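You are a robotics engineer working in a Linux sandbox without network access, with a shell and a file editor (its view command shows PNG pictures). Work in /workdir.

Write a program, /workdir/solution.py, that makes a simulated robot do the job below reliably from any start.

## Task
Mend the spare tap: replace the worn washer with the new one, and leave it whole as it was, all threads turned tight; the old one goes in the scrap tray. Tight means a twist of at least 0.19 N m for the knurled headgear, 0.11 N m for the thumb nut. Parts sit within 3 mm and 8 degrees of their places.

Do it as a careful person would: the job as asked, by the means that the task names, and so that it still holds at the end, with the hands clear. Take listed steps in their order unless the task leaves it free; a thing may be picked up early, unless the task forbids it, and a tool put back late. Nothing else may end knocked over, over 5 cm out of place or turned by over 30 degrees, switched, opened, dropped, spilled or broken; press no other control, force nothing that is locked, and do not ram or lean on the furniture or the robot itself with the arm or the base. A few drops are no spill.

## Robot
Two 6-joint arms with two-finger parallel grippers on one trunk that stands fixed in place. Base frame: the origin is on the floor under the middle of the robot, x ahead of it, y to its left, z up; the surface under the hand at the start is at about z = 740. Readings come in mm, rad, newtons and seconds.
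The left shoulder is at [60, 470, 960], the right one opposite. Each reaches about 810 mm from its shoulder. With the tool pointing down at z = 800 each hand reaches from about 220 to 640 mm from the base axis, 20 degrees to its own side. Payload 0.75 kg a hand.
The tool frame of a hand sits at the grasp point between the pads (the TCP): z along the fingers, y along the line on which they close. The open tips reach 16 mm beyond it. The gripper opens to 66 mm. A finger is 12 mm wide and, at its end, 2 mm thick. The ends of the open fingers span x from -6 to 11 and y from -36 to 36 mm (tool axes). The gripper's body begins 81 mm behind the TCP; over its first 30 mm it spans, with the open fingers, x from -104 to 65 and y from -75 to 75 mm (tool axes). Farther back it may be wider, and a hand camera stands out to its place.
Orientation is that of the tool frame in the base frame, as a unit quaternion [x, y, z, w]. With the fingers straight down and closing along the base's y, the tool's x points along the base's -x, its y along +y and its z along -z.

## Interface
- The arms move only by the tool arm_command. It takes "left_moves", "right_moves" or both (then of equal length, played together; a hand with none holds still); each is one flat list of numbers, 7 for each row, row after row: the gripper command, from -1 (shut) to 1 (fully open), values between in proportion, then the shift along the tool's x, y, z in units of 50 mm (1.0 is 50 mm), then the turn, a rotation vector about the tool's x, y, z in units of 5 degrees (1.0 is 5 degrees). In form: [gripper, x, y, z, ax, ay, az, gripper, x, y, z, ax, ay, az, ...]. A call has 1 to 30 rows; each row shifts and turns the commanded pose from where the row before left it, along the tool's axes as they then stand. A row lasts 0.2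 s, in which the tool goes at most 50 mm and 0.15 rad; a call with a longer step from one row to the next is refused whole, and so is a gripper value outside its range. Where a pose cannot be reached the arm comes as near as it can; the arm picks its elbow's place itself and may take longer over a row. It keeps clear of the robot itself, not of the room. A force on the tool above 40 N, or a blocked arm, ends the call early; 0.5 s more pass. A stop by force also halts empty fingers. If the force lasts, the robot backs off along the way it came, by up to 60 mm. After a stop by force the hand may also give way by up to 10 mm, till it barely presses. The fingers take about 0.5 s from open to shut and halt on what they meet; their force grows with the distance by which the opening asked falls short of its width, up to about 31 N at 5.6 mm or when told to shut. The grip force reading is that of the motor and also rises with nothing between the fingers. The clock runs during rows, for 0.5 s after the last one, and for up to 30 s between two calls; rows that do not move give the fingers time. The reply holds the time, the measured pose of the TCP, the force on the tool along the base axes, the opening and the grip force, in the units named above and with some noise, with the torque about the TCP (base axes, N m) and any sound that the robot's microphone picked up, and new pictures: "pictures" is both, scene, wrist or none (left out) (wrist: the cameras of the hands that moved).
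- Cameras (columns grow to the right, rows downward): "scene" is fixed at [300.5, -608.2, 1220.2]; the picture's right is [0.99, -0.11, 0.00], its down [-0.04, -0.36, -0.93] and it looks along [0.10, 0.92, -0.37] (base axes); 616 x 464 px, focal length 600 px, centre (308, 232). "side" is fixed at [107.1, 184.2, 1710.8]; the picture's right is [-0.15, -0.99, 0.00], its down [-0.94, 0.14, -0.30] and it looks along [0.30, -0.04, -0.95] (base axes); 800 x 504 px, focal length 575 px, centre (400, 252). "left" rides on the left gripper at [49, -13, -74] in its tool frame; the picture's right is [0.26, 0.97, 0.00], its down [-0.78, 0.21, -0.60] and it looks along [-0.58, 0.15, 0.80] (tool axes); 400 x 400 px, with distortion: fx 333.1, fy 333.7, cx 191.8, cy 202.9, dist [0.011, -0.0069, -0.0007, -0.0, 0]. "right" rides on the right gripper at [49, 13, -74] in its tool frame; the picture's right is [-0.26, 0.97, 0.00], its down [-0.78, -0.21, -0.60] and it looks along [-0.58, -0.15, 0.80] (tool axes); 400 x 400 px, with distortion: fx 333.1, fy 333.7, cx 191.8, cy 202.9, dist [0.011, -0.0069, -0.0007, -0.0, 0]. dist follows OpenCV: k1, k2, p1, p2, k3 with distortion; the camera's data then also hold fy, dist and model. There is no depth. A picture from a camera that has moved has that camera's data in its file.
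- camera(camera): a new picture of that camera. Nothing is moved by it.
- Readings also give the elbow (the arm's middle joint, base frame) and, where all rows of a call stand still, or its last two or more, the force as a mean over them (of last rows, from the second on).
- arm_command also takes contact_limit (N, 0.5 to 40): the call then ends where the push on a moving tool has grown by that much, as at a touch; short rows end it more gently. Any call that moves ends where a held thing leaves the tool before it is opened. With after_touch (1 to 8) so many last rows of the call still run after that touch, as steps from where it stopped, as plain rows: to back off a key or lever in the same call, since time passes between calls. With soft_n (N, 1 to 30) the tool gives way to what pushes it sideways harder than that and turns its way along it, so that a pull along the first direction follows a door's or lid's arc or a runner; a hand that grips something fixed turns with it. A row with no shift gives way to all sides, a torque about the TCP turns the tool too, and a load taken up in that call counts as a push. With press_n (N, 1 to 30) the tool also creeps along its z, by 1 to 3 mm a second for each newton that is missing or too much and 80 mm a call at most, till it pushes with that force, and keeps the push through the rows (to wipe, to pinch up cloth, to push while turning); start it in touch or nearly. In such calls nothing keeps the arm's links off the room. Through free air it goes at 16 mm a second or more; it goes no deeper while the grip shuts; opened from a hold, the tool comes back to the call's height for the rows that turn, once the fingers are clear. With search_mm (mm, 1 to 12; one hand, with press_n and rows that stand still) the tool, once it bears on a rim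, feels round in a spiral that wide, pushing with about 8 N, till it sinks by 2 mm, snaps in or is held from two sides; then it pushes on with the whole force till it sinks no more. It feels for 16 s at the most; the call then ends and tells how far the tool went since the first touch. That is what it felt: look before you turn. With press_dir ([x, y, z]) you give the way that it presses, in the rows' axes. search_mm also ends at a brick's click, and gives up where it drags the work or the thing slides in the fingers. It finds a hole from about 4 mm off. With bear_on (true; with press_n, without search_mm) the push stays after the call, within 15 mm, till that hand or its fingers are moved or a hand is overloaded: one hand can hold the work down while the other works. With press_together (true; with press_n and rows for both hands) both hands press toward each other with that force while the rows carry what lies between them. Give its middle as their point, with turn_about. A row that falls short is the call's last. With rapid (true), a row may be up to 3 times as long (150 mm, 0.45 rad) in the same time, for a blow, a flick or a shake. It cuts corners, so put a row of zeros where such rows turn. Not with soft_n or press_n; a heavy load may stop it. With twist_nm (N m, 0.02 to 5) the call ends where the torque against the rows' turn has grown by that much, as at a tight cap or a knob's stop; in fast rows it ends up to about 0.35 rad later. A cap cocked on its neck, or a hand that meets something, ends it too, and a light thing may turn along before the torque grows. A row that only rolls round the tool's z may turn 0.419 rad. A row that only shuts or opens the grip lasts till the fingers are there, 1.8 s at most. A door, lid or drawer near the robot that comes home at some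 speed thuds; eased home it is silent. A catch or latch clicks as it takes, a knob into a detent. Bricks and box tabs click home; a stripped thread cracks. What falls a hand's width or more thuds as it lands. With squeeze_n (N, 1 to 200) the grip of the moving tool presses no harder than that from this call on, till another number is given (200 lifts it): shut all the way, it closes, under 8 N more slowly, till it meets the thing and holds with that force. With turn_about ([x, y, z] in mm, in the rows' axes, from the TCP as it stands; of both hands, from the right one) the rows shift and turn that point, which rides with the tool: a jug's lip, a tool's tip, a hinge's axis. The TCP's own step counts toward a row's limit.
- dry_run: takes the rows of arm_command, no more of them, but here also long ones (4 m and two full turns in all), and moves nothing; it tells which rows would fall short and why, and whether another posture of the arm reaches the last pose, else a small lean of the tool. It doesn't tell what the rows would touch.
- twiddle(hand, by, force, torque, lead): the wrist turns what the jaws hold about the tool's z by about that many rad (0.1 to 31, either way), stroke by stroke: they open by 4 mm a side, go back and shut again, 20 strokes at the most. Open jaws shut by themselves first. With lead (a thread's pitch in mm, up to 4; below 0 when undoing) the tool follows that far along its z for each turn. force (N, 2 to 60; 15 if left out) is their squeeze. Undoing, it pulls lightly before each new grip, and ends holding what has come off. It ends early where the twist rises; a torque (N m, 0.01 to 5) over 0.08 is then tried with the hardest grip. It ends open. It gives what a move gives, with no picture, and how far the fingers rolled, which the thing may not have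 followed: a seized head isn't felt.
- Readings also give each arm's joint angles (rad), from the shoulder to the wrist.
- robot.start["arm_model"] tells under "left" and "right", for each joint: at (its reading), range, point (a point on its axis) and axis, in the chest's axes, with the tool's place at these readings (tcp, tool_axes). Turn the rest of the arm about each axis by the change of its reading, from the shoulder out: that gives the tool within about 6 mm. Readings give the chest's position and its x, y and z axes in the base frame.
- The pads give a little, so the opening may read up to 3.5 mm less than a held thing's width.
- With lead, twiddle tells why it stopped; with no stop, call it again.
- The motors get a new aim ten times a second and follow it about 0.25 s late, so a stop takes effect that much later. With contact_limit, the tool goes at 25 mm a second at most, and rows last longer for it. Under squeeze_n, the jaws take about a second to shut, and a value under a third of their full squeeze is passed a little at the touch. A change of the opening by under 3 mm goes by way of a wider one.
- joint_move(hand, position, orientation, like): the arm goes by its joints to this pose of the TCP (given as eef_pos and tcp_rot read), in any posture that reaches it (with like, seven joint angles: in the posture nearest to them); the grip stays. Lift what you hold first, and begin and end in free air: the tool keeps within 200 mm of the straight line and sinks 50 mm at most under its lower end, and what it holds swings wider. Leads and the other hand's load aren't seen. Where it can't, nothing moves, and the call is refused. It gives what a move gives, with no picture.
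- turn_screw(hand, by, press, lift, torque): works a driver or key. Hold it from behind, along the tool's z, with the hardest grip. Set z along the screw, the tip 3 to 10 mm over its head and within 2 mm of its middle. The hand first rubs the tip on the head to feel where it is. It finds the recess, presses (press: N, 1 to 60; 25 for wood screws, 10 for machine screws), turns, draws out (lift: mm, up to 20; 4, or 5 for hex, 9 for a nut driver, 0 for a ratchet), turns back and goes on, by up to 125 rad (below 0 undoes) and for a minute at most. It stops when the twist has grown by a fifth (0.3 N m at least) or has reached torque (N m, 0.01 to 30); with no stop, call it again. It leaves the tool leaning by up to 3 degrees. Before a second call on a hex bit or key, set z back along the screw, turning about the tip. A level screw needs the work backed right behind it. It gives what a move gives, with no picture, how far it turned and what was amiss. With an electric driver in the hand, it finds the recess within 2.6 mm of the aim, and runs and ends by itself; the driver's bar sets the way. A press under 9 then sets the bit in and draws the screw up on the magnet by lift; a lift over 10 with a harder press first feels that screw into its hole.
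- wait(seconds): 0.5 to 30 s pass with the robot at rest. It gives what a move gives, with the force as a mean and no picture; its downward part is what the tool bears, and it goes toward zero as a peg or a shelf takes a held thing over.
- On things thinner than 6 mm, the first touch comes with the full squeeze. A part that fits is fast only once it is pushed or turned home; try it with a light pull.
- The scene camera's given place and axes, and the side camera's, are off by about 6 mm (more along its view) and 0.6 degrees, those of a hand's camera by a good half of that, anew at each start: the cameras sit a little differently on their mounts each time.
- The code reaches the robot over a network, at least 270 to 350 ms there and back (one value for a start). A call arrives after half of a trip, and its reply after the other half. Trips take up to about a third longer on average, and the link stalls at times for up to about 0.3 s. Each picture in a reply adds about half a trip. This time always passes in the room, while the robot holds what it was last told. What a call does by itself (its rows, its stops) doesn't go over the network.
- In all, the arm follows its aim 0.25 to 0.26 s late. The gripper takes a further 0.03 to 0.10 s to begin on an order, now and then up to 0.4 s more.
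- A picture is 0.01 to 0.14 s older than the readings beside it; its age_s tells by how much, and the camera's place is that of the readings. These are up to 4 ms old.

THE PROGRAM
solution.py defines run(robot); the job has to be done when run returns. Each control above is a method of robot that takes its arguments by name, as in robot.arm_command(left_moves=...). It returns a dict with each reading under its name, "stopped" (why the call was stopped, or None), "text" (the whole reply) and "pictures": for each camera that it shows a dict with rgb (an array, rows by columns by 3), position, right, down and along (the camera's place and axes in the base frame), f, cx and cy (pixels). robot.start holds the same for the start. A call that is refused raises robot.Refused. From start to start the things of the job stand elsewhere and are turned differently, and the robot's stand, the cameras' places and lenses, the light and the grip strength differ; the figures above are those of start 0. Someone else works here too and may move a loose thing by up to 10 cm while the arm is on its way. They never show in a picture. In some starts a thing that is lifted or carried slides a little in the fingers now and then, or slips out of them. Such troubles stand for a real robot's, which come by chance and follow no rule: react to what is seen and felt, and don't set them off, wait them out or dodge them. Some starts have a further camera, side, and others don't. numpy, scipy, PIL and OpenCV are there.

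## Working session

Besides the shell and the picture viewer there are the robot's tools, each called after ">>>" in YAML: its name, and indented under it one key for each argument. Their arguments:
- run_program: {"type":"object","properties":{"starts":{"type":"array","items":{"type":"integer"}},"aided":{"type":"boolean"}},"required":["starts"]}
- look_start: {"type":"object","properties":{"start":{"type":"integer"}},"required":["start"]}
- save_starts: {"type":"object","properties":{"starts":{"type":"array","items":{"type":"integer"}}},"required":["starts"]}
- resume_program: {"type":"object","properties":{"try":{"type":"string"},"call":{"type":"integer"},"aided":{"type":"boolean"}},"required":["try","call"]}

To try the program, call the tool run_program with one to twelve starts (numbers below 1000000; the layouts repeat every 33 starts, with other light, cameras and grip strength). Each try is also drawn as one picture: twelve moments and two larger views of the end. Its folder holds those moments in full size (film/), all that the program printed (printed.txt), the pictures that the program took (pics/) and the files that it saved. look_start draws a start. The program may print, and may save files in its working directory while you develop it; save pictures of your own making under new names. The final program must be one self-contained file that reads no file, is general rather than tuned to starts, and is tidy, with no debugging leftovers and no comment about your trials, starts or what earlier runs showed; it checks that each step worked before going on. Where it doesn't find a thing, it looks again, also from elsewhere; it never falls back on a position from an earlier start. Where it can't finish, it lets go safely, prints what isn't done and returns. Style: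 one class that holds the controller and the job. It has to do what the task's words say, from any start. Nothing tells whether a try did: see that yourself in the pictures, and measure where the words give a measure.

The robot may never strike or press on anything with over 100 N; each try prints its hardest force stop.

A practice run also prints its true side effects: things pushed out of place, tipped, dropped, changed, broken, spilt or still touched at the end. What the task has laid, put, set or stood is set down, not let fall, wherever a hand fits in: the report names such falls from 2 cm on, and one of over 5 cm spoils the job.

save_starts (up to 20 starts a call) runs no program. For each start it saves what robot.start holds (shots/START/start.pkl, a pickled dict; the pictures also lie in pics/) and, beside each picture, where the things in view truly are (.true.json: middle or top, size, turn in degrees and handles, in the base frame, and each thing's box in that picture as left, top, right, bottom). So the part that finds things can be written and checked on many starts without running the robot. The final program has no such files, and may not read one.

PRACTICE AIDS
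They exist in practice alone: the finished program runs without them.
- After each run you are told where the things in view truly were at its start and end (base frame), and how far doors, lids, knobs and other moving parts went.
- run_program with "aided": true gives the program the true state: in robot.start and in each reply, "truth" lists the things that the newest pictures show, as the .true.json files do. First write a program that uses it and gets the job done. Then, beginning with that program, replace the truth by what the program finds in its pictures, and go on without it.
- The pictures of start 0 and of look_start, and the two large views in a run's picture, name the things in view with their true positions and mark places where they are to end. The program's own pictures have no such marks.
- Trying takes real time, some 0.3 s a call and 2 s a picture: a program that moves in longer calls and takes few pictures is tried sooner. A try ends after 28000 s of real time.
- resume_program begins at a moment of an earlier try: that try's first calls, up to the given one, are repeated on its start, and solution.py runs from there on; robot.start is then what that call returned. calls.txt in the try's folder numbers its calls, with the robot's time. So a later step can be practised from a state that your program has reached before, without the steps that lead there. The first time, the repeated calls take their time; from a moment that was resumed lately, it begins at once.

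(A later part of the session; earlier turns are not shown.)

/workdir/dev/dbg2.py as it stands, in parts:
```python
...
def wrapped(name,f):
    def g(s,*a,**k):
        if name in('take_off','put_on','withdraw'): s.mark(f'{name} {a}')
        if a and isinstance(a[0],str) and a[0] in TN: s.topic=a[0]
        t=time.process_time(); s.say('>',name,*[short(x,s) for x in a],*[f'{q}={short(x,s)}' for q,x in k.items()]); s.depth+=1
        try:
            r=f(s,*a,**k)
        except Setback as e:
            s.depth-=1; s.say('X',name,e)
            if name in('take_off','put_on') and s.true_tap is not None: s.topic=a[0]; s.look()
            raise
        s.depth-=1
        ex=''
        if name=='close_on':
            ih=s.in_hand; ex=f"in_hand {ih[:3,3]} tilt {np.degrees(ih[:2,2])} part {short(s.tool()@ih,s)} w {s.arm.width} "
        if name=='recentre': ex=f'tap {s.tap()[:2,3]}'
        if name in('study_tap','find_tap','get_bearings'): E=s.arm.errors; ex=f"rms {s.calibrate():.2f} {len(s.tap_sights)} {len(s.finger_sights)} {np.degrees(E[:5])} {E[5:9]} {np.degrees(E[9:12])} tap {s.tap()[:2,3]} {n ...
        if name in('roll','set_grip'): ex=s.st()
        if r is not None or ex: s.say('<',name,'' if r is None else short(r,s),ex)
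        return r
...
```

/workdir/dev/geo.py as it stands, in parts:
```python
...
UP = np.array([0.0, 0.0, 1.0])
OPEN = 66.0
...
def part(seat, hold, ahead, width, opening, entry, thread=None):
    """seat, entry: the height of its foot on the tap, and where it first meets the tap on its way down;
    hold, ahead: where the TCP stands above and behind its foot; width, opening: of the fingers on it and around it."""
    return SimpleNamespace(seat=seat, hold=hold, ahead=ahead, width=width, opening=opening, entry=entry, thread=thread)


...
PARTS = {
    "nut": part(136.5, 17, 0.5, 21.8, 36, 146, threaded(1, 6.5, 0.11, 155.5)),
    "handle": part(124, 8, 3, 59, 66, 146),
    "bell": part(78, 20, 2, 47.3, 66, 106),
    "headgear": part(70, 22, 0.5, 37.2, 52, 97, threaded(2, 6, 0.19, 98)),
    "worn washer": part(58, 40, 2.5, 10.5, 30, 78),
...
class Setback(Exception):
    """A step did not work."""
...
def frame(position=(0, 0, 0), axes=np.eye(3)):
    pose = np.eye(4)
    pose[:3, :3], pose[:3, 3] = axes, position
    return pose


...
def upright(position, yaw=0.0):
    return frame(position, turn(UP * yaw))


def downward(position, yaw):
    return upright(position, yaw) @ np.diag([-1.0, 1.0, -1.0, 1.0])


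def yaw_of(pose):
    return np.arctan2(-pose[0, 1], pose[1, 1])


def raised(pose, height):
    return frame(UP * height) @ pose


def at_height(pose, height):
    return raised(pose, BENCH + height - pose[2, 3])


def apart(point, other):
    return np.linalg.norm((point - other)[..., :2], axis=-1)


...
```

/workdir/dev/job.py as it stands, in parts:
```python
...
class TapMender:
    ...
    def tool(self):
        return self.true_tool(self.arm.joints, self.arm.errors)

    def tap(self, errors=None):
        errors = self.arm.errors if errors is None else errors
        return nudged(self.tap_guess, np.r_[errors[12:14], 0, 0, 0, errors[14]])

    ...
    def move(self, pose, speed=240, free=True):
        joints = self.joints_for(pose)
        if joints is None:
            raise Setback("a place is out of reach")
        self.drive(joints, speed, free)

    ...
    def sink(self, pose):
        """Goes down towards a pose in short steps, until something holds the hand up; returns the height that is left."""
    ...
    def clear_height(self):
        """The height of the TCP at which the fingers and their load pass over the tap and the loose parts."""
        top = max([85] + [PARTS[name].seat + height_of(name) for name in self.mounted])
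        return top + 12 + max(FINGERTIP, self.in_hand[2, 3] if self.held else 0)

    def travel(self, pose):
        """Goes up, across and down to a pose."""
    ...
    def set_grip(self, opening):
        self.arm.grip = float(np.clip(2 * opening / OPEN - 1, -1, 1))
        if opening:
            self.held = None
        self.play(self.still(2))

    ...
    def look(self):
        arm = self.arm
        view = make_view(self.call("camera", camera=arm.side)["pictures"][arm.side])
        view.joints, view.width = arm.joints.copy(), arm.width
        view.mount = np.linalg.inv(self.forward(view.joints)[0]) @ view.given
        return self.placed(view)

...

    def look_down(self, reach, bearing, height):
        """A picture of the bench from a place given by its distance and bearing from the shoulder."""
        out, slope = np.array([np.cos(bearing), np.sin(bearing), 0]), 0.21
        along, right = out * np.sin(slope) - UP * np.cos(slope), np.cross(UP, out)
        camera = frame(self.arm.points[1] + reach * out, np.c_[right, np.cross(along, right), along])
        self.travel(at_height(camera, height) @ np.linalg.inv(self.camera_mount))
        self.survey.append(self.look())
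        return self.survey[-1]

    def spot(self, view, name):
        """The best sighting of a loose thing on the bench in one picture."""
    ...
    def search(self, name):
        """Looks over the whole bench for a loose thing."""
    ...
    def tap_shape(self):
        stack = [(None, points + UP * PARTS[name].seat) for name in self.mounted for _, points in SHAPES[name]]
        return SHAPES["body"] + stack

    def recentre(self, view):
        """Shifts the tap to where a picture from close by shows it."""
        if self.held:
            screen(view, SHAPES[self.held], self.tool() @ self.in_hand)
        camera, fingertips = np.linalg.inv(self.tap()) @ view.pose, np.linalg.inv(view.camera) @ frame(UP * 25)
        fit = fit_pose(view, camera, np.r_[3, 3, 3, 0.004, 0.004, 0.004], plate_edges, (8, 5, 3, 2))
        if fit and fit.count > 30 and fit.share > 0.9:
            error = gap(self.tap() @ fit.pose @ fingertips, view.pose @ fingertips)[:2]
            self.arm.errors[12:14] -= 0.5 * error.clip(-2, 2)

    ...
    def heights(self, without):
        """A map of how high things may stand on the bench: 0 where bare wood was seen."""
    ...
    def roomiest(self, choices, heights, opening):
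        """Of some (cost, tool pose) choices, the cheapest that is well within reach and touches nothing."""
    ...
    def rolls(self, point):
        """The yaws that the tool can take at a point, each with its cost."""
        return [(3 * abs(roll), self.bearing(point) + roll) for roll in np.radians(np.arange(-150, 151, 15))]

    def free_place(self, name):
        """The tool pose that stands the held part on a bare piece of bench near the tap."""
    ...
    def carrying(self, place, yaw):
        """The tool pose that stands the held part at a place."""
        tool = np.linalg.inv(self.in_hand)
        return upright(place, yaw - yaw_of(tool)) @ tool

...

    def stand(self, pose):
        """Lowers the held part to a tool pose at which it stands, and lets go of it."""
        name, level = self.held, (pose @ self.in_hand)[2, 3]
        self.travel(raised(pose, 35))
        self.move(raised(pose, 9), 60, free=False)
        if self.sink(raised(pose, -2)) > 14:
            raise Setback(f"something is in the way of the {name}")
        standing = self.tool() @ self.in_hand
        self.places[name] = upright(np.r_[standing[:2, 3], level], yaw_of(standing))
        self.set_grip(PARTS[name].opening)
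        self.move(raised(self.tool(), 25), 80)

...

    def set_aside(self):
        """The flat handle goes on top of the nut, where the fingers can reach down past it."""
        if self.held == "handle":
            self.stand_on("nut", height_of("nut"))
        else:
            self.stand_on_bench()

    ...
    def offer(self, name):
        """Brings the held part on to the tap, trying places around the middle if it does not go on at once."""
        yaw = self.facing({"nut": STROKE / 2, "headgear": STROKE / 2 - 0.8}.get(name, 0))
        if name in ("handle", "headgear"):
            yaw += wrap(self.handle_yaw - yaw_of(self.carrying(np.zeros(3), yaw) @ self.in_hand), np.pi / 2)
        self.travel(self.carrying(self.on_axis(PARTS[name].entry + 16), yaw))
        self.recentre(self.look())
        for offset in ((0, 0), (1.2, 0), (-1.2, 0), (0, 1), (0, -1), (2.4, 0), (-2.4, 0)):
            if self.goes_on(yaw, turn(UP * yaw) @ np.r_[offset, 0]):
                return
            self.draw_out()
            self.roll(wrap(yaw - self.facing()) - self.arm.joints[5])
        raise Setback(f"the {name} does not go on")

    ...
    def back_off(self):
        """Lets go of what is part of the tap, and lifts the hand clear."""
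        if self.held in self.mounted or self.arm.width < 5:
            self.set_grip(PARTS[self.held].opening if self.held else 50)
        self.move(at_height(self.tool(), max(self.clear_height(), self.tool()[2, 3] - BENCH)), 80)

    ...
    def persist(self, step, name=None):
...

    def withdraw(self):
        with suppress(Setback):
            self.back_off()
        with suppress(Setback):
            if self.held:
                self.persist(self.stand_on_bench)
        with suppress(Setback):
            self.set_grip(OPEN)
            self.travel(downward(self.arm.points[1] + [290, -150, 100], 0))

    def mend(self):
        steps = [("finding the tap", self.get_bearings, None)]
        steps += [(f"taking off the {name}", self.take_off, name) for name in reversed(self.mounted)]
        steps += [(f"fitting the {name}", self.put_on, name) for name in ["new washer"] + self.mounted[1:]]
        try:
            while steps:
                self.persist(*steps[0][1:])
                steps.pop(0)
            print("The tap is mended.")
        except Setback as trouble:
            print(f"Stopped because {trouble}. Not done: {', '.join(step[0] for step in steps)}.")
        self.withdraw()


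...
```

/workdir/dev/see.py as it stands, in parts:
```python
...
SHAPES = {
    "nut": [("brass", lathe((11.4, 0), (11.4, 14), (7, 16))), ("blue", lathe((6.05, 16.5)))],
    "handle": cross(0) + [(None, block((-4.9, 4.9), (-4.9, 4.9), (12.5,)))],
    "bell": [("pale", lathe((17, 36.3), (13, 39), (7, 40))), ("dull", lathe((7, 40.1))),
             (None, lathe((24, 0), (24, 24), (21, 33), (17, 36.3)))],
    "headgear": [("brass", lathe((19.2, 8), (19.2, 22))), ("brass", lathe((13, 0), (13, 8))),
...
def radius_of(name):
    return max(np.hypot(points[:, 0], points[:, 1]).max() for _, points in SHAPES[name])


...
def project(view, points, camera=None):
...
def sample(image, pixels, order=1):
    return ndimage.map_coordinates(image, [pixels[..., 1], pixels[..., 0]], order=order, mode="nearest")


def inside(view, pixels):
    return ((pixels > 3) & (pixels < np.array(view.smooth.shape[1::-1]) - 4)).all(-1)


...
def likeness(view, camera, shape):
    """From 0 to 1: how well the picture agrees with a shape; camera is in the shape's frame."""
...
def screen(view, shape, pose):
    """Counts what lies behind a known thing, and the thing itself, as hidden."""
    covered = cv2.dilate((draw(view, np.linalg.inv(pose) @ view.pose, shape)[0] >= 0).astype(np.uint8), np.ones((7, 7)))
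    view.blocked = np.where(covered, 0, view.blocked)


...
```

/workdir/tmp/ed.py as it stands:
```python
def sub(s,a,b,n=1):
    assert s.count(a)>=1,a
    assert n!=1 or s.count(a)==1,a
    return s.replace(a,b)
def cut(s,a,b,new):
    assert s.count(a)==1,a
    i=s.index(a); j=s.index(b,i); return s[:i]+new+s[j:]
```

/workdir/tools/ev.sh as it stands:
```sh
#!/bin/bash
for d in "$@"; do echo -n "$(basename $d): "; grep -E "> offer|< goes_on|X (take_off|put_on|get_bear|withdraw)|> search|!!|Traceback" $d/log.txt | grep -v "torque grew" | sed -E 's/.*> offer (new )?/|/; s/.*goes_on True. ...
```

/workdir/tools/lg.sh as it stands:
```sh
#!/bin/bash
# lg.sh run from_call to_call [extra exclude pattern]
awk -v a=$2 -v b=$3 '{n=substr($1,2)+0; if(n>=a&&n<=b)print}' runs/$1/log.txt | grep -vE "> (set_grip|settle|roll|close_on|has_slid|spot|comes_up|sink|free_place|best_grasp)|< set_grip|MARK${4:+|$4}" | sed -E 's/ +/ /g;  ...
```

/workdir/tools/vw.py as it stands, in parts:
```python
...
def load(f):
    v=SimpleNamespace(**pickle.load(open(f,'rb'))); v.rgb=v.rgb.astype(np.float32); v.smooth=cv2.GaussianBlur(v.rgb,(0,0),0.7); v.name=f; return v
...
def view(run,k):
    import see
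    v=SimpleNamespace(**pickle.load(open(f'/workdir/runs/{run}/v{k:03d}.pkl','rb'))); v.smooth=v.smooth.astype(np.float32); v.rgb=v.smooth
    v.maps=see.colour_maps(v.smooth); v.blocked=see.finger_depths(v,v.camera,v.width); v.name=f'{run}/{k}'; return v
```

```bash
cd /workdir; tools/ev.sh runs/037*; tools/lg.sh 037_start13 104 135 "recentre|> inspect|> draw|> back" | cut -c1-140; echo; n=$(grep "> scrap" runs/037_start18/log.txt | sed -E 's/^\[([0-9]+).*/\1/'); tools/lg.sh 037_start18 $n $((n+18)) | cut -c1-140
```

```text
037_start13: X@124(something is in the way of the handle) X@135(something is in the way of the handle) X@146(something is in the way of the handle) X@157(something is in the way of the handle) X@168(something is in the way of the handle) X@179(something is in the way of the handle) !!@182 arm_command {'stopped': 'stopped in row 18 (left hand): the [184 413s]          Traceback (most recent call last): calls 184 looks 31 clock 412.9
037_start14: |washer T |headgear T |bell T |handle T |nut T calls 497 looks 55 clock 1080.1
037_start18: |washer f T |headgear T |bell T |handle T |nut T calls 519 looks 55 clock 1149.6
037_start7: |washer T |headgear T |bell T |handle T |nut T calls 515 looks 55 clock 1129.7
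104 move [-2.14 1.08 0.1] <[2.07 -4.04 173.9] y-91> j-0.79 F[5.2 -5.3 1.] Mz -0.01 w 65.8
105 move [-1.14 -0.4 0.74] <[1.14 -2.63 156.26] y-91> j-0.79 F[1.5 -1.6 -0.6] Mz -0.03 w 65.8
106 trim [0.65 0.58 0.65] <[-0.56 -3.55 156.35] y-91> j-0.79 F[-2.8 2.3 -0.3] Mz 0.01 w 65.8
107 move [-0.02 0.89 0.86] <[-0.02 -3.92 131.14] y-91> j-0.78 F[-1.1 0.8 -0.1] Mz 0.0 w 65.8
108 trim [-0.22 0.9 0.66] <[0.17 -3.92 131.34] y-91> j-0.79 F[4.1 -5.2 0.2] Mz 0.03 w 65.8
109 trim [-0.22 0.56 0.67] <[0.17 -3.62 131.33] y-91> j-0.78 F[0.3 0.6 -0.4] Mz -0.06 w 65.8
110 < close_on in_hand [3.36 -0.44 7.32] tilt [0.31 0.22] part <[-0. -0. 124.] y-1 l[0. -0.]> w 58.9 
111 move [0.4 -0.31 4.89] <[0.02 -3.15 137.05] y-91> j-0.78 F[0.3 -1.7 -2.1] Mz -0.03 w 58.9
112 move [0.38 0.57 4.27] <[0.07 -3.98 148.36] y-90> j-0.78 F[6.4 -7.7 -0.8] Mz 0.04 w 58.9
113 move [0.67 -1.17 0.54] <[-0.3 -2.26 162.76] y-91> j-0.78 F[0.5 0.3 -1.8] Mz -0.01 w 58.9
113 > set_aside
113 > stand_on nut 16.50
113 > look_past <[-89.61 73.12 23.8] y-122 l[0.35 0.14]>
114 move [0.58 -0.39 -0.38] <[-0.86 -1.88 174.37] y-91> j-0.78 F[0. -1. -1.6] Mz 0.0 w 58.9
115 move [-0.57 0.69 -2.93] <[-132.65 153.33 176.88] y-122> j-1.37 F[3.4 -3.8 0.] Mz 0.01 w 58.9
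116 look 20 nut [-89.2 77.1] z0.0 y-121.0 t0 | handle [-128.3 158.1] z154.0 y-122.0 t2
116 < look_past view20 
116 < spot {pose=<[-89.13 76.31 -0.] y-0 l[0. -0.]> score=0.79} 
116 > stand <[-90.6 73.22 23.8] y-122 l[0.35 0.14]>
117 move [0.54 -1.52 -1.4] <[-91.12 74.76 175.41] y-122> j-1.30 F[-0.3 0.5 -0.9] Mz 0.0 w 58.9
118 move [-0.13 -0.17 -2.13] <[-90.48 73.41 60.94] y-122> j-1.29 F[0.9 -1.5 -0.8] Mz -0.01 w 58.9
119 move [-0.3 -0.61 -4.57] <[-90.34 73.84 37.37] y-122> j-1.29 F[-1.1 1.3 4.8] Mz 0.0 w 58.9
120 trim [-0.62 -0.4 -1.56] <[-90.03 73.64 37.37] y-122> j-1.29 F[-0.4 0.3 -0.2] Mz -0.03 w 58.9
121 trim [-1.61 -0.24 -4.96] <[-89.03 73.5 37.28] y-122> j-1.30 F[-3.5 4.2 5.2] Mz -0.07 w 58.9
122 trim [-1.77 -0.07 -4.98] <[-88.84 73.34 37.3] y-122> j-1.30 F[-3.3 2.9 3.1] Mz -0.01 w 58.9
123 trim [-2.08 -0.02 -4.98] <[-88.53 73.32 37.31] y-122> j-1.31 F[-0.8 1.4 5.3] Mz -0.04 w 58.9
124 trim [-2.14 0.25 -5.19] <[-88.44 73.06 37.54] y-122> j-1.31 F[-1.2 0.2 4.] Mz 0.01 w 58.9
124 < sink 15.69 
124 X stand something is in the way of the handle
124 X stand_on something is in the way of the handle
124 X set_aside something is in the way of the handle
124 X take_off something is in the way of the handle
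125 look 21 handle [-86.2 77.1] z15.0 y-122.0 t2
125 > recover handle
126 move [1.43 -1.9 0.86] <[-89.88 74.93 173.12] y-122> j-1.31 F[-2.2 3.3 -3.6] Mz -0.02 w 58.9
126 > take_off handle
126 > set_aside
126 > stand_on nut 16.50
126 > look_past <[-90.6 73.22 23.8] y-122 l[0.35 0.14]>
127 move [-0.55 1.4 -1.41] <[-133.46 152.78 175.37] y-122> j-1.37 F[-0.2 -0.7 -1.] Mz 0.02 w 58.9
128 look 22 nut [-89.2 77.1] z0.0 y-122.0 t0 | handle [-130.3 157.1] z153.0 y-122.0 t2
128 < look_past view22 
128 < spot {pose=<[-89.1 76.23 -0.] y0 l[0. -0.]> score=0.82} 
128 > stand <[-90.58 73.14 23.8] y-122 l[0.35 0.14]>
129 move [-0.16 -0.22 0.67] <[-90.42 73.37 173.34] y-123> j-1.31 F[1.3 -0.4 -1.5] Mz -0.07 w 58.9
130 move [0.4 0.32 -1.25] <[-90.99 72.82 60.05] y-122> j-1.30 F[-2.4 1.4 0.4] Mz 0.06 w 58.9
131 move [-0.81 -0.56 -4.41] <[-89.77 73.69 37.2] y-122> j-1.29 F[-1.5 1.9 6.8] Mz 0.01 w 58.9
132 trim [-1.11 -0.32 -5.] <[-89.47 73.46 37.31] y-122> j-1.30 F[-2.7 3.8 5.5] Mz 0.03 w 58.9
133 trim [-1.3 -0.11 -5.] <[-89.27 73.26 37.31] y-122> j-1.30 F[-4.1 3.9 3.9] Mz -0.03 w 58.9
134 trim [-1.42 -0.01 -5.09] <[-89.16 73.16 37.4] y-122> j-1.30 F[-1.6 1.8 4.9] Mz -0.08 w 58.9
135 trim [-1.59 0.07 -5.11] <[-88.97 73.11 37.43] y-122> j-1.30 F[-3. 3.5 5.] Mz 0.04 w 58.9
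135 < sink 15.61 
135 X stand something is in the way of the handle
135 X stand_on something is in the way of the handle
135 X set_aside something is in the way of the handle
135 X take_off something is in the way of the handle

217 move [-0.44 0. 0.29] <[1.89 -1.42 126.23] y-53> j0.10 F[4.1 -5.9 -2.6] Mz -0.03 w 10.5
217 > scrap
217 > stand_on tray 4
217 > look_past <[56.98 165.18 42.52] y-32 l[-0.26 0.37]>
218 move [0.73 -0.28 0.07] <[1.27 -1.09 135.46] y-53> j0.10 F[3.9 -4. 0.6] Mz -0.02 w 10.5
219 move [1.42 0.7 -1.42] <[43.43 230.83 171.91] y-32> j-0.05 F[-2.4 2.1 -2.3] Mz -0.03 w 10.5
220 look 26 worn washer [39.7 232.2] z133.0 y-69.0 t1 | tray [54.1 165.3] z0.0 y-88.0 t0
220 < look_past view26 
220 < spot {pose=<[55.51 164.62 -0.] y2 l[-0. -0.]> score=0.96} 
220 > stand <[57.53 163.83 42.52] y-32 l[-0.26 0.37]>
221 move [0.84 2.02 -1.77] <[56.66 161.9 137.31] y-32> j0.10 F[-2.8 2.2 -1.9] Mz -0.12 w 10.5
222 move [1.58 -1.53 1.02] <[56.05 165.41 76.49] y-31> j0.10 F[-1. 0.7 -2.1] Mz -0.05 w 10.5
223 move [0.96 -1.14 0.57] <[56.73 164.91 50.94] y-31> j0.10 F[-2.8 1.5 -1.6] Mz 0.01 w 10.5
224 trim [0.35 -0.54 0.39] <[57.34 164.31 47.12] y-31> j0.10 F[-0.3 1.9 -2.7] Mz 0.0 w 10.5
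225 trim [1.08 -1.18 0.91] <[56.76 164.92 43.09] y-31> j0.10 F[-2.3 1.8 -1.3] Mz -0.02 w 10.5
226 trim [-0.46 0.49 -2.1] <[58.28 163.54 42.61] y-32> j0.09 F[-2.2 1.2 -0.8] Mz -0.1 w 10.5
226 < sink 2.10 
228 move [-3.05 1.93 -2.27] <[61.17 161.73 70.07] y-32> j0.09 F[5.4 -2.4 -1.8] Mz 0.01 w 29.6
229 move [-0.43 0.52 -1.61] <[61.59 161.24 114.61] y-32> j0.09 F[1.3 -0.9 -0.9] Mz 0.07 w 29.6
230 move [0.28 -0. 0.68] <[39.58 174.86 174.5] y-32> j0.09 F[-0.2 0.4 -1.9] Mz 0.08 w 29.6
231 look 27 tray [56.1 163.3] z0.0 y-88.0 t0
231 > put_on new washer
231 > fetch new washer
232 < best_grasp <[29.63 -186.36 39.91] y-61 l[13.91 -25.05]> 
233 move [0.27 -2.52 5.76] <[23.06 -172.61 107.31] y-60> j0.11 F[-2.2 4.9 -0.4] Mz 0.07 w 65.6
234 move [0.73 -3.2 6.33] <[22.62 -171.94 91.16] y-61> j0.10 F[-3.3 6. -0.3] Mz -0.04 w 65.6
235 look 28 new washer [33. -188.8] z0.0 y-51.0 t0
235 < spot {pose=<[31.31 -189. -0.] y-0 l[-0. 0.]> score=0.95} 
```

```bash
cd /workdir; cat > tools/slid.py <<'E'
import sys; sys.path.insert(0,'/workdir/tools')
from vw import *
from see import *
import glob,re
TN={'nut':'thumb nut','handle':'cross handle','bell':'bell cover','headgear':'knurled headgear','worn washer':'worn washer','new washer':'new washer'}
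res={}
for run in sys.argv[1:]:
    run=run.split('/')[-1]
    for f in sorted(glob.glob(f'/workdir/runs/{run}/v*.pkl')):
        d=pickle.load(open(f,'rb'))
        if not d['held']: continue
        foot=(d['tool']@d['in_hand'])[2,3]
        t=[t for t in d['tr'] if t['name']==TN[d['held']]]
        if foot<770 or not t: continue
        v=view(run,d['k']); true=foot-t[0]['foot_top_z'][0]
        S=np.arange(-2,24.)
        sc=np.array([likeness(v,np.linalg.inv(v.in_hand@frame(-UP*s))@v.camera,SHAPES[v.held]) for s in S])
        at=np.hypot(*((d['tool']@d['in_hand'])[:2,3]-d['tap'][:2,3]))<10
        res.setdefault((v.held,bool(at)),[]).append(f'{true:.0f}/{S[sc.argmax()]:.0f}({sc.max():.2f},{sc.max()-sc[2]:.2f})')
for k in sorted(res): print(k,' '.join(res[k]))
E
python tools/slid.py runs/037* runs/031_start{0,1,5,6,11} runs/034*; for s in 14 7 18; do grep -E "look [0-9]+ (headgear|handle)|square_yaw [-0-9]" runs/037_start$s/log.txt | tail -13 | grep -oE "(headgear|handle) \[.*|square_yaw.*" | sed -E 's/\[[^]]*\] //; s/ t[0-9]+//' | tr '\n' ' '; echo; done
```

```text
('bell', False) 1/13(0.31,0.01) 0/0(0.85,0.00) 1/0(0.79,0.00) -0/0(0.36,0.00) 0/0(0.64,0.00) -1/-1(0.61,0.02) 0/0(0.63,0.00) -2/11(0.43,0.18)
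('bell', True) 1/-1(0.83,0.04) 3/3(0.78,0.13) -0/0(0.70,0.00) 0/-1(0.88,0.02) -0/0(0.77,0.00) 2/1(0.75,0.02) 0/-2(0.88,0.07) 2/0(0.76,0.00)
('handle', False) 16/14(0.90,0.50) 15/14(0.91,0.50) 15/14(0.93,0.53) 15/14(0.89,0.48) 15/14(0.90,0.51) 14/15(0.88,0.48) 15/14(0.92,0.53) 15/14(0.93,0.54) 18/17(0.91,0.58) 17/18(0.91,0.57) 0/0(0.96,0.00) 1/1(0.97,0.00) 1/-1(0.91,0.06) 1/-1(0.94,0.02) 1/0(0.73,0.00) 1/-2(0.92,0.05) 3/-1(0.94,0.01) 4/0(0.94,0.00) 1/1(0.97,0.01) 0/0(0.96,0.00) 1/0(0.97,0.00) -1/-1(0.96,0.00) 1/1(0.97,0.05) 1/0(0.97,0.00) 7/7(0.96,0.35) 7/7(0.96,0.37) -0/-1(0.93,0.00) 0/-1(0.95,0.01)
('handle', True) 1/1(0.96,0.02) 0/-1(0.93,0.00) 1/1(0.95,0.05) 2/0(0.96,0.00) 1/0(0.93,0.00) 1/-2(0.88,0.10) -0/-1(0.93,0.00) 0/-1(0.95,0.00) 0/1(0.96,0.01) 0/1(0.95,0.00) -0/0(0.95,0.00) -0/0(0.96,0.00) -0/0(0.96,0.00) 0/0(0.96,0.00) -1/0(0.97,0.00) 8/7(0.96,0.38) 0/0(0.96,0.00) -1/-2(0.93,0.04)
('headgear', False) 0/-1(0.81,0.01) 0/-1(0.91,0.00) 1/-1(0.80,0.01) 1/-2(0.85,0.04) -0/0(0.87,0.00) 1/0(0.79,0.00) -0/-1(0.75,0.01) 0/-1(0.85,0.01)
('headgear', True) 1/1(0.70,0.00) -0/-1(0.75,0.01) 0/0(0.68,0.00) 1/0(0.73,0.00) 0/0(0.77,0.00) 0/-1(0.74,0.00) 0/0(0.74,0.00) 0/0(0.75,0.00)
('new washer', True) -0/-1(0.50,0.00) 1/0(0.57,0.00) -1/-2(0.48,0.03) -0/-2(0.52,0.01) -0/-2(0.23,0.03) -1/-2(0.60,0.07) 1/-2(0.50,0.01) 0/-2(0.50,0.02)
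('nut', False) 3/3(0.89,0.21) 0/-1(0.89,0.00) 0/1(0.88,0.01) 2/1(0.90,0.02) 1/0(0.88,0.00) 1/0(0.88,0.00) 1/2(0.87,0.07) 2/1(0.86,0.05) 1/1(0.90,0.05)
('nut', True) 0/1(0.84,0.02) -0/0(0.74,0.00) -0/0(0.79,0.00) -1/2(0.86,0.15) -1/0(0.82,0.00) -1/0(0.86,0.00) 2/1(0.81,0.01) 0/0(0.77,0.00)
('worn washer', False) 0/2(0.95,0.01) 0/2(0.96,0.02) -1/2(0.96,0.01) -0/1(0.95,0.00) 0/1(0.95,0.00) 1/3(0.93,0.02) 1/2(0.97,0.02) -0/3(0.96,0.03)
headgear z0.0 y179.0 headgear z0.0 y179.0 headgear z110.0 y-87.0 headgear z70.0 y-103.0 handle z16.0 y-70.0 handle z16.0 y-70.0 handle z16.0 y-70.0 square_yaw 1.31  handle z16.0 y-70.0 handle z16.0 y-70.0 handle z16.0 y-70.0 handle z162.0 y-104.0 handle z124.0 y-104.0 
headgear z0.0 y-137.0 headgear z0.0 y-137.0 headgear z108.0 y-89.0 headgear z70.0 y-93.0 handle z16.0 y-155.0 handle z16.0 y-155.0 handle z16.0 y-155.0 square_yaw 1.54  handle z16.0 y-155.0 handle z16.0 y-155.0 handle z16.0 y-154.0 handle z160.0 y-92.0 handle z124.0 y-92.0 
headgear z0.0 y-107.0 headgear z0.0 y-107.0 headgear z110.0 y-92.0 headgear z70.0 y-93.0 handle z16.0 y0.0 handle z16.0 y0.0 handle z16.0 y0.0 square_yaw 1.52  handle z16.0 y0.0 handle z16.0 y0.0 handle z16.0 y0.0 handle z163.0 y-93.0 handle z124.0 y-93.0 
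```

```bash
cd /workdir; for r in 037_start14 031_start17 031_start7 037_start7 037_start18 031_start0; do n=$(grep "> offer headgear" runs/$r/log.txt | sed -E 's/^\[([0-9]+).*/\1/'); m=$(grep "> screw_home headgear" runs/$r/log.txt | sed -E 's/^\[([0-9]+).*/\1/'); echo $r; tools/lg.sh $r $((m-10)) $((m-4)) | grep -v "^[0-9]* [<>] sink"| cut -c1-110; tools/lg.sh $r $m $((m+70)) | grep -E "< roll.*j-|roll False|> tighten|< tighten|look|!!" | cut -c1-100 | head -9; done
```

```text
037_start14
282 trim [1.23 -0.89 1.21] <[0.38 0.25 98.63] y43> j1.60 F[-7. 5.6 -5.4] Mz -0.05 w 37.3
283 trim [0.85 -0.63 -2.28] <[0.77 -0.05 98.62] y43> j1.59 F[-5. 4.8 -0.8] Mz -0.06 w 37.3
284 trim [0.5 -0.51 -5.67] <[1.16 -0.25 98.5] y43> j1.59 F[-3.8 3.3 6.] Mz -0.04 w 37.3
285 trim [0.58 -0.56 -5.67] <[1.15 -0.26 98.49] y43> j1.59 F[-4.4 4.2 3.6] Mz 0.03 w 37.3
286 trim [0.66 -0.62 -5.77] <[1.15 -0.26 98.58] y43> j1.59 F[-4.7 4. 4.2] Mz -0.04 w 37.3
287 trim [0.78 -0.66 -5.86] <[1.04 -0.26 98.67] y43> j1.59 F[-3.7 4.2 2.7] Mz 0.0 w 37.3
288 < roll True <[-0.68 -0.15 97.15] y161> j-2.61 F[-6.7 6.2 2.5] Mz 0.1 w 37.0
298 < roll True <[-0.11 0.03 96.79] y161> j-2.62 F[-6.8 6. -1.9] Mz 0.08 w 37.3
303 < roll True <[-0.52 0.13 97.08] y161> j-2.62 F[-1.1 1. -0.5] Mz 0.1 w 37.5
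308 !! arm_command {'stopped': 'stopped in row 10 (left hand): the torque grew by the amount asked; 
308 < roll False <[0.78 0.43 96.88] y-162> j-1.99 F[4.8 -3.2 1.9] Mz -0.33 w 36.8
308 > tighten headgear
321 < tighten True 
326 look 37 headgear [0. 0.] z70.0 y-103.0 t0
330 look 38 bell [-51.9 199.3] z0.0 y-73.0 t0
334 look 39 bell [-51.9 199.3] z0.0 y-73.0 t0
031_start17
281 trim [0.54 -0.92 1.56] <[1.48 0.14 104.45] y40> j1.65 F[-2.9 3.5 -3.9] Mz -0.01 w 37.6
282 trim [0.07 -0.68 -1.94] <[1.88 -0.06 104.45] y40> j1.65 F[-0.8 0.4 1.8] Mz 0.05 w 37.4
283 trim [0.12 -0.57 -5.34] <[1.88 -0.16 104.35] y40> j1.64 F[-2.4 3.9 7.] Mz 0.02 w 37.4
284 trim [0.12 -0.57 -5.44] <[1.88 -0.16 104.45] y40> j1.64 F[-2.3 5.1 4.8] Mz -0.02 w 37.4
285 trim [0.12 -0.57 -5.34] <[1.88 -0.16 104.35] y40> j1.64 F[-0.6 0.9 5.] Mz 0.02 w 37.4
286 trim [0.19 -0.6 -5.44] <[1.88 -0.16 104.44] y40> j1.64 F[-3.4 5.8 3.9] Mz 0.02 w 37.4
287 < roll True <[-1.42 -0.16 101.93] y156> j-2.61 F[-4.5 4.3 3.8] Mz 0.09 w 37.2
296 < roll True <[-0.73 0.2 99.81] y155> j-2.62 F[-1.7 1.3 0.5] Mz 0.14 w 37.2
300 < roll True <[-0.33 -0.1 99.31] y156> j-2.62 F[-2.5 1.4 -1.7] Mz 0.15 w 37.2
304 !! arm_command {'stopped': 'stopped in row 13 (left hand): the torque grew by the amount asked; 
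304 < roll False <[-0.13 -0.3 99.62] y-163> j-1.90 F[1.1 -1.3 3.4] Mz -0.2 w 37.2
304 > tighten headgear
322 < tighten True 
327 look 39 headgear [0. 0.] z70.0 y-104.0 t0
331 look 40 bell [-77.4 73.6] z0.0 y132.0 t0
336 look 41 bell [-77.4 73.6] z0.0 y132.0 t0
031_start7
279 trim [0.74 -0.15 1.11] <[0.36 -0.57 106.06] y41> j1.63 F[-5. 6.8 -4.9] Mz 0.1 w 37.3
280 trim [0.27 -0.05 -2.37] <[0.83 -0.85 106.03] y41> j1.64 F[-1.3 1.6 1.3] Mz -0.04 w 37.3
281 trim [0.44 -0.07 -5.9] <[0.75 -0.93 106.06] y41> j1.63 F[-5.5 9.1 1.3] Mz -0.02 w 37.3
282 trim [0.54 -0.25 -6.07] <[0.71 -0.91 106.22] y41> j1.64 F[-3.3 4.1 3.5] Mz -0.01 w 37.3
283 trim [0.44 -0.35 -6.14] <[0.86 -0.98 106.28] y41> j1.64 F[-4.1 4.5 5.] Mz 0.04 w 37.6
284 trim [0.64 -0.4 -6.16] <[0.68 -0.98 106.3] y41> j1.64 F[-5.3 6. 3.2] Mz -0.01 w 37.3
285 < roll True <[-0.49 -0.67 104.16] y158> j-2.61 F[-4.3 4.2 4.9] Mz 0.13 w 37.3
295 < roll True <[-0.89 -0.15 100.31] y157> j-2.63 F[-1.2 0.2 -0.2] Mz 0.14 w 37.3
299 < roll True <[-0.65 -0.14 99.76] y157> j-2.61 F[1.8 -3.5 0.2] Mz 0.16 w 37.3
304 !! arm_command {'stopped': 'stopped in row 12 (left hand): the torque grew by the amount asked; 
304 < roll False <[-0.78 -0.84 98.42] y-151> j-1.70 F[-0.7 1.7 -0.7] Mz -0.36 w 37.0
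304 > tighten headgear
318 < tighten True 
323 look 37 headgear [0. 0.] z70.0 y-104.0 t0
327 look 38 bell [-71.3 80.7] z0.0 y134.0 t0
331 look 39 bell [-71.3 80.7] z0.0 y134.0 t0
037_start7
292 trim [0.12 -0.12 -0.39] <[0.34 -0.16 100.3] y56> j1.88 F[-1.1 0.4 -1.4] Mz 0.12 w 37.0
293 trim [-0.03 -0.26 -1.7] <[0.52 -0.06 98.12] y56> j1.88 F[-1.7 3. 0.] Mz 0.07 w 37.0
294 trim [-0.13 -0.26 -5.2] <[0.62 -0.06 98.12] y56> j1.88 F[-5.4 7.2 4.1] Mz 0.02 w 37.0
295 trim [-0.13 -0.26 -5.2] <[0.62 -0.06 98.12] y56> j1.88 F[-2.1 3. 6.1] Mz 0.07 w 37.0
296 trim [-0.19 -0.27 -5.22] <[0.64 -0.06 98.13] y56> j1.88 F[-2.8 2.9 5.5] Mz 0.04 w 37.0
297 trim [-0.19 -0.27 -5.22] <[0.64 -0.06 98.13] y56> j1.88 F[-0.1 0.2 5.5] Mz 0.01 w 37.0
298 < roll True <[-0.74 -0.08 96.94] y158> j-2.61 F[-3.2 2.4 1.8] Mz 0.19 w 37.0
308 < roll True <[-0.61 -0.23 97.13] y157> j-2.63 F[2. -1.8 -3.5] Mz 0.13 w 37.3
313 < roll True <[-0.53 -0.03 96.13] y157> j-2.63 F[0.9 -0.4 0.1] Mz 0.13 w 37.3
318 !! arm_command {'stopped': 'stopped in row 5 (left hand): the torque grew by the amount asked; t
318 < roll False <[0.59 0.37 95.79] y-131> j-1.37 F[2.2 -0.6 1.5] Mz -0.22 w 37.0
318 > tighten headgear
335 < tighten True 
340 look 37 headgear [0. 0.] z70.0 y-93.0 t0
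344 look 38 bell [-42.6 -97.2] z0.0 y-130.0 t0
349 look 39 bell [-42.6 -97.2] z0.0 y-130.0 t0
037_start18
304 trim [0.7 -0.71 0.34] <[0.51 0.25 99.61] y18> j1.33 F[-2.5 3.9 -2.9] Mz -0.01 w 37.2
305 trim [0.35 -0.37 -1.96] <[0.81 -0.05 98.41] y18> j1.33 F[-3.3 5. -0.9] Mz -0.03 w 37.6
306 trim [0.35 -0.37 -5.46] <[0.81 -0.05 98.41] y18> j1.34 F[-2.1 2.6 5.5] Mz -0.11 w 37.6
307 trim [0.35 -0.37 -5.46] <[0.81 -0.05 98.41] y18> j1.33 F[-3.8 5.6 5.4] Mz -0.03 w 37.6
308 trim [0.35 -0.37 -5.46] <[0.81 -0.05 98.41] y18> j1.33 F[-4.1 6.9 6.] Mz -0.06 w 37.6
309 trim [0.39 -0.36 -5.46] <[0.81 -0.05 98.41] y18> j1.33 F[-3.7 5.2 4.9] Mz -0.02 w 37.6
310 < roll True <[-0.7 0.05 96.79] y151> j-2.61 F[-5.3 5.2 2.3] Mz 0.11 w 37.2
321 < roll True <[-0.34 0.33 97.75] y151> j-2.62 F[-0.1 1.7 -0.7] Mz 0.15 w 37.4
326 < roll True <[-0.93 0.33 96.84] y151> j-2.62 F[-3.1 4. -0.8] Mz 0.17 w 36.9
331 !! arm_command {'stopped': 'stopped in row 10 (left hand): the torque grew by the amount asked; 
331 < roll False <[0.37 0.03 96.75] y-173> j-1.99 F[4.1 -4. 2.2] Mz -0.46 w 36.9
331 > tighten headgear
345 < tighten True 
350 look 37 headgear [0. 0.] z70.0 y-93.0 t0
354 look 38 bell [-42.3 -127.2] z0.0 y-38.0 t0
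359 look 39 bell [-42.3 -127.2] z0.0 y-38.0 t0
031_start0
280 trim [-0.5 0.65 -1.87] <[1.61 -0.3 108.44] y53> j1.74 F[-3.4 1.9 -2.1] Mz -0.01 w 37.1
281 trim [0.61 -0.1 -1.68] <[0.7 0.3 104.75] y53> j1.74 F[-9.5 10.3 -3.6] Mz 0.03 w 37.4
282 trim [0.61 -0.1 -5.18] <[0.7 0.3 104.75] y53> j1.74 F[-11. 12.3 -0.4] Mz -0.06 w 37.4
283 trim [0.51 -0.08 -5.06] <[0.79 0.2 104.63] y53> j1.74 F[-2.6 3.2 4.8] Mz -0.03 w 37.4
284 trim [0.62 -0.14 -5.06] <[0.78 0.18 104.63] y53> j1.74 F[-6.3 6.2 2.2] Mz -0.02 w 37.4
285 trim [0.57 -0.28 -5.04] <[0.77 0.29 104.61] y53> j1.74 F[-11.3 11.3 -0.1] Mz -0.07 w 37.4
286 < roll True <[-1.37 -0.29 103.7] y164> j-2.61 F[-6.5 5.2 2.5] Mz 0.13 w 37.1
296 < roll True <[0.29 -0.43 100.69] y164> j-2.62 F[0.9 -0.5 -0.4] Mz 0.1 w 36.9
302 < roll True <[-0.62 -0.03 98.39] y164> j-2.62 F[1. -0.2 -0.5] Mz 0.18 w 37.4
306 !! arm_command {'stopped': 'stopped in row 11 (left hand): the torque grew by the amount asked; 
306 < roll False <[-0.43 -0.43 98.68] y-117> j-1.23 F[-2.5 3.4 0.] Mz -0.44 w 37.0
306 > tighten headgear
321 < tighten True 
326 look 37 headgear [0. 0.] z70.0 y-83.0 t0
330 look 38 bell [-51.4 208.9] z0.0 y-72.0 t0
335 look 39 bell [-51.4 208.9] z0.0 y-72.0 t0
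```

```bash
cd /workdir; python - <<'E'
import sys; sys.path.insert(0,'tmp')
from ed import *
s=open('dev/geo.py').read()
s=sub(s,'part(124, 8, 3, 59, 66, 146)','part(124, 3, 3, 58, 66, 146)')
open('dev/geo.py','w').write(s)
s=open('dev/job.py').read()
s=sub(s,"return top + 12 + max(","return top + (22 if self.held else 12) + max(")
s=cut(s,"    def stand(self, pose):","    def set_aside",'''    def stand(self, place, yaw):
        """Lowers the held part until it stands at a place, and lets go of it."""
        name, pose = self.held, self.carrying(place, yaw)
        self.travel(raised(pose, 35))
        self.move(raised(pose, 9), 60, free=False)
        if self.sink(raised(pose, -2)) > 20:
            raise Setback(f"something is in the way of the {name}")
        standing = self.tool() @ self.in_hand
        self.places[name] = upright(np.r_[standing[:2, 3], place[2]], yaw_of(standing))
        self.set_grip(PARTS[name].opening)
        self.move(raised(self.tool(), 30), 80)

    def look_past(self, pose):
        """A picture, past the held part, of the place where a tool pose would stand it."""
        asides = [at_height(pose, max(self.clear_height(), 170)) @ frame([45, side, 0]) for side in (-80, 50)]
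        self.travel(min(asides, key=lambda aside: apart(aside[:3, 3], self.arm.points[1])))
        view = self.look_at_load()
        screen(view, self.tap_shape(), self.tap())
        return view

    def stand_on_bench(self):
        for _ in range(5):
            pose = self.free_place(self.held)
            place = (pose @ self.in_hand)[:3, 3]
            view = self.look_past(pose)
            pixels = project(view, self.cells[apart(self.cells, place) < radius_of(self.held) + 10])
            pixels = pixels[inside(view, pixels) & np.isinf(sample(view.blocked, pixels, 0))]
            if (sample(view.maps["wood"], pixels) < 0.3).sum() < 8:
                return self.stand(place, yaw_of(pose))
            self.cluttered.append(place)
        raise Setback("there is no room on the bench")

    def stand_on(self, base, level):
        """Stands the held part on the middle of a loose thing, after a look at whether that is still there."""
        for _ in range(5):
            if base not in self.places:
                self.search(base)
            expected = self.places[base][:3, 3]
            choices = [(cost, self.carrying(expected + UP * level, yaw)) for cost, yaw in self.rolls(expected)]
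            pose = self.roomiest(choices, self.heights(base), PARTS[self.held].opening)[1]
            seen = self.spot(self.look_past(pose), base)
            if seen.score < 0.6:
                del self.places[base]
                continue
            self.places[base] = seen.pose
            if apart(seen.pose[:3, 3], expected) < 12:
                return self.stand(seen.pose[:3, 3] + UP * level, yaw_of(pose))
        raise Setback(f"the {base} is not where it was seen")

''')
s=sub(s,'''    def look_down(self''','''    def look_at_load(self):
        """Takes a picture, sees in it whether the held part has slid down in the fingers, and masks that part."""
        view, shape = self.look(), SHAPES[self.held]
        poses = [self.in_hand @ frame(-UP * slide) for slide in range(24)]
        scores = [likeness(view, np.linalg.inv(pose) @ view.camera, shape) for pose in poses]
        if max(scores) > max(0.6, scores[0] + 0.17):
            self.in_hand = poses[np.argmax(scores)]
        screen(view, shape, self.tool() @ self.in_hand)
        return view

    def look_down(self''')
s=sub(s,'''        if self.held:
            screen(view, SHAPES[self.held], self.tool() @ self.in_hand)
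        camera, fingertips''','''        camera, fingertips''')
s=sub(s,'''entry + 16), yaw))
        self.recentre(self.look())''','''entry + 22), yaw))
        self.recentre(self.look_at_load())''')
s=cut(s,"    def withdraw(self):","    def mend",'''    def empty_hand(self):
        self.back_off()
        if self.held:
            self.stand_on_bench()

    def withdraw(self):
        with suppress(Setback):
            self.persist(self.empty_hand)
        with suppress(Setback):
            self.set_grip(OPEN)
            self.travel(downward(self.arm.points[1] + [290, -150, 100], 0))

''')
open('dev/job.py','w').write(s)
s=open('dev/dbg2.py').read()
s=sub(s,"        if name=='recentre'","        if name=='look_at_load': ex=f'in_hand {s.in_hand[:3,3]}'\n        if name=='recentre'")
open('dev/dbg2.py','w').write(s)
E
cd dev; python -c "import dbg2"
```

```text
(no output)
```

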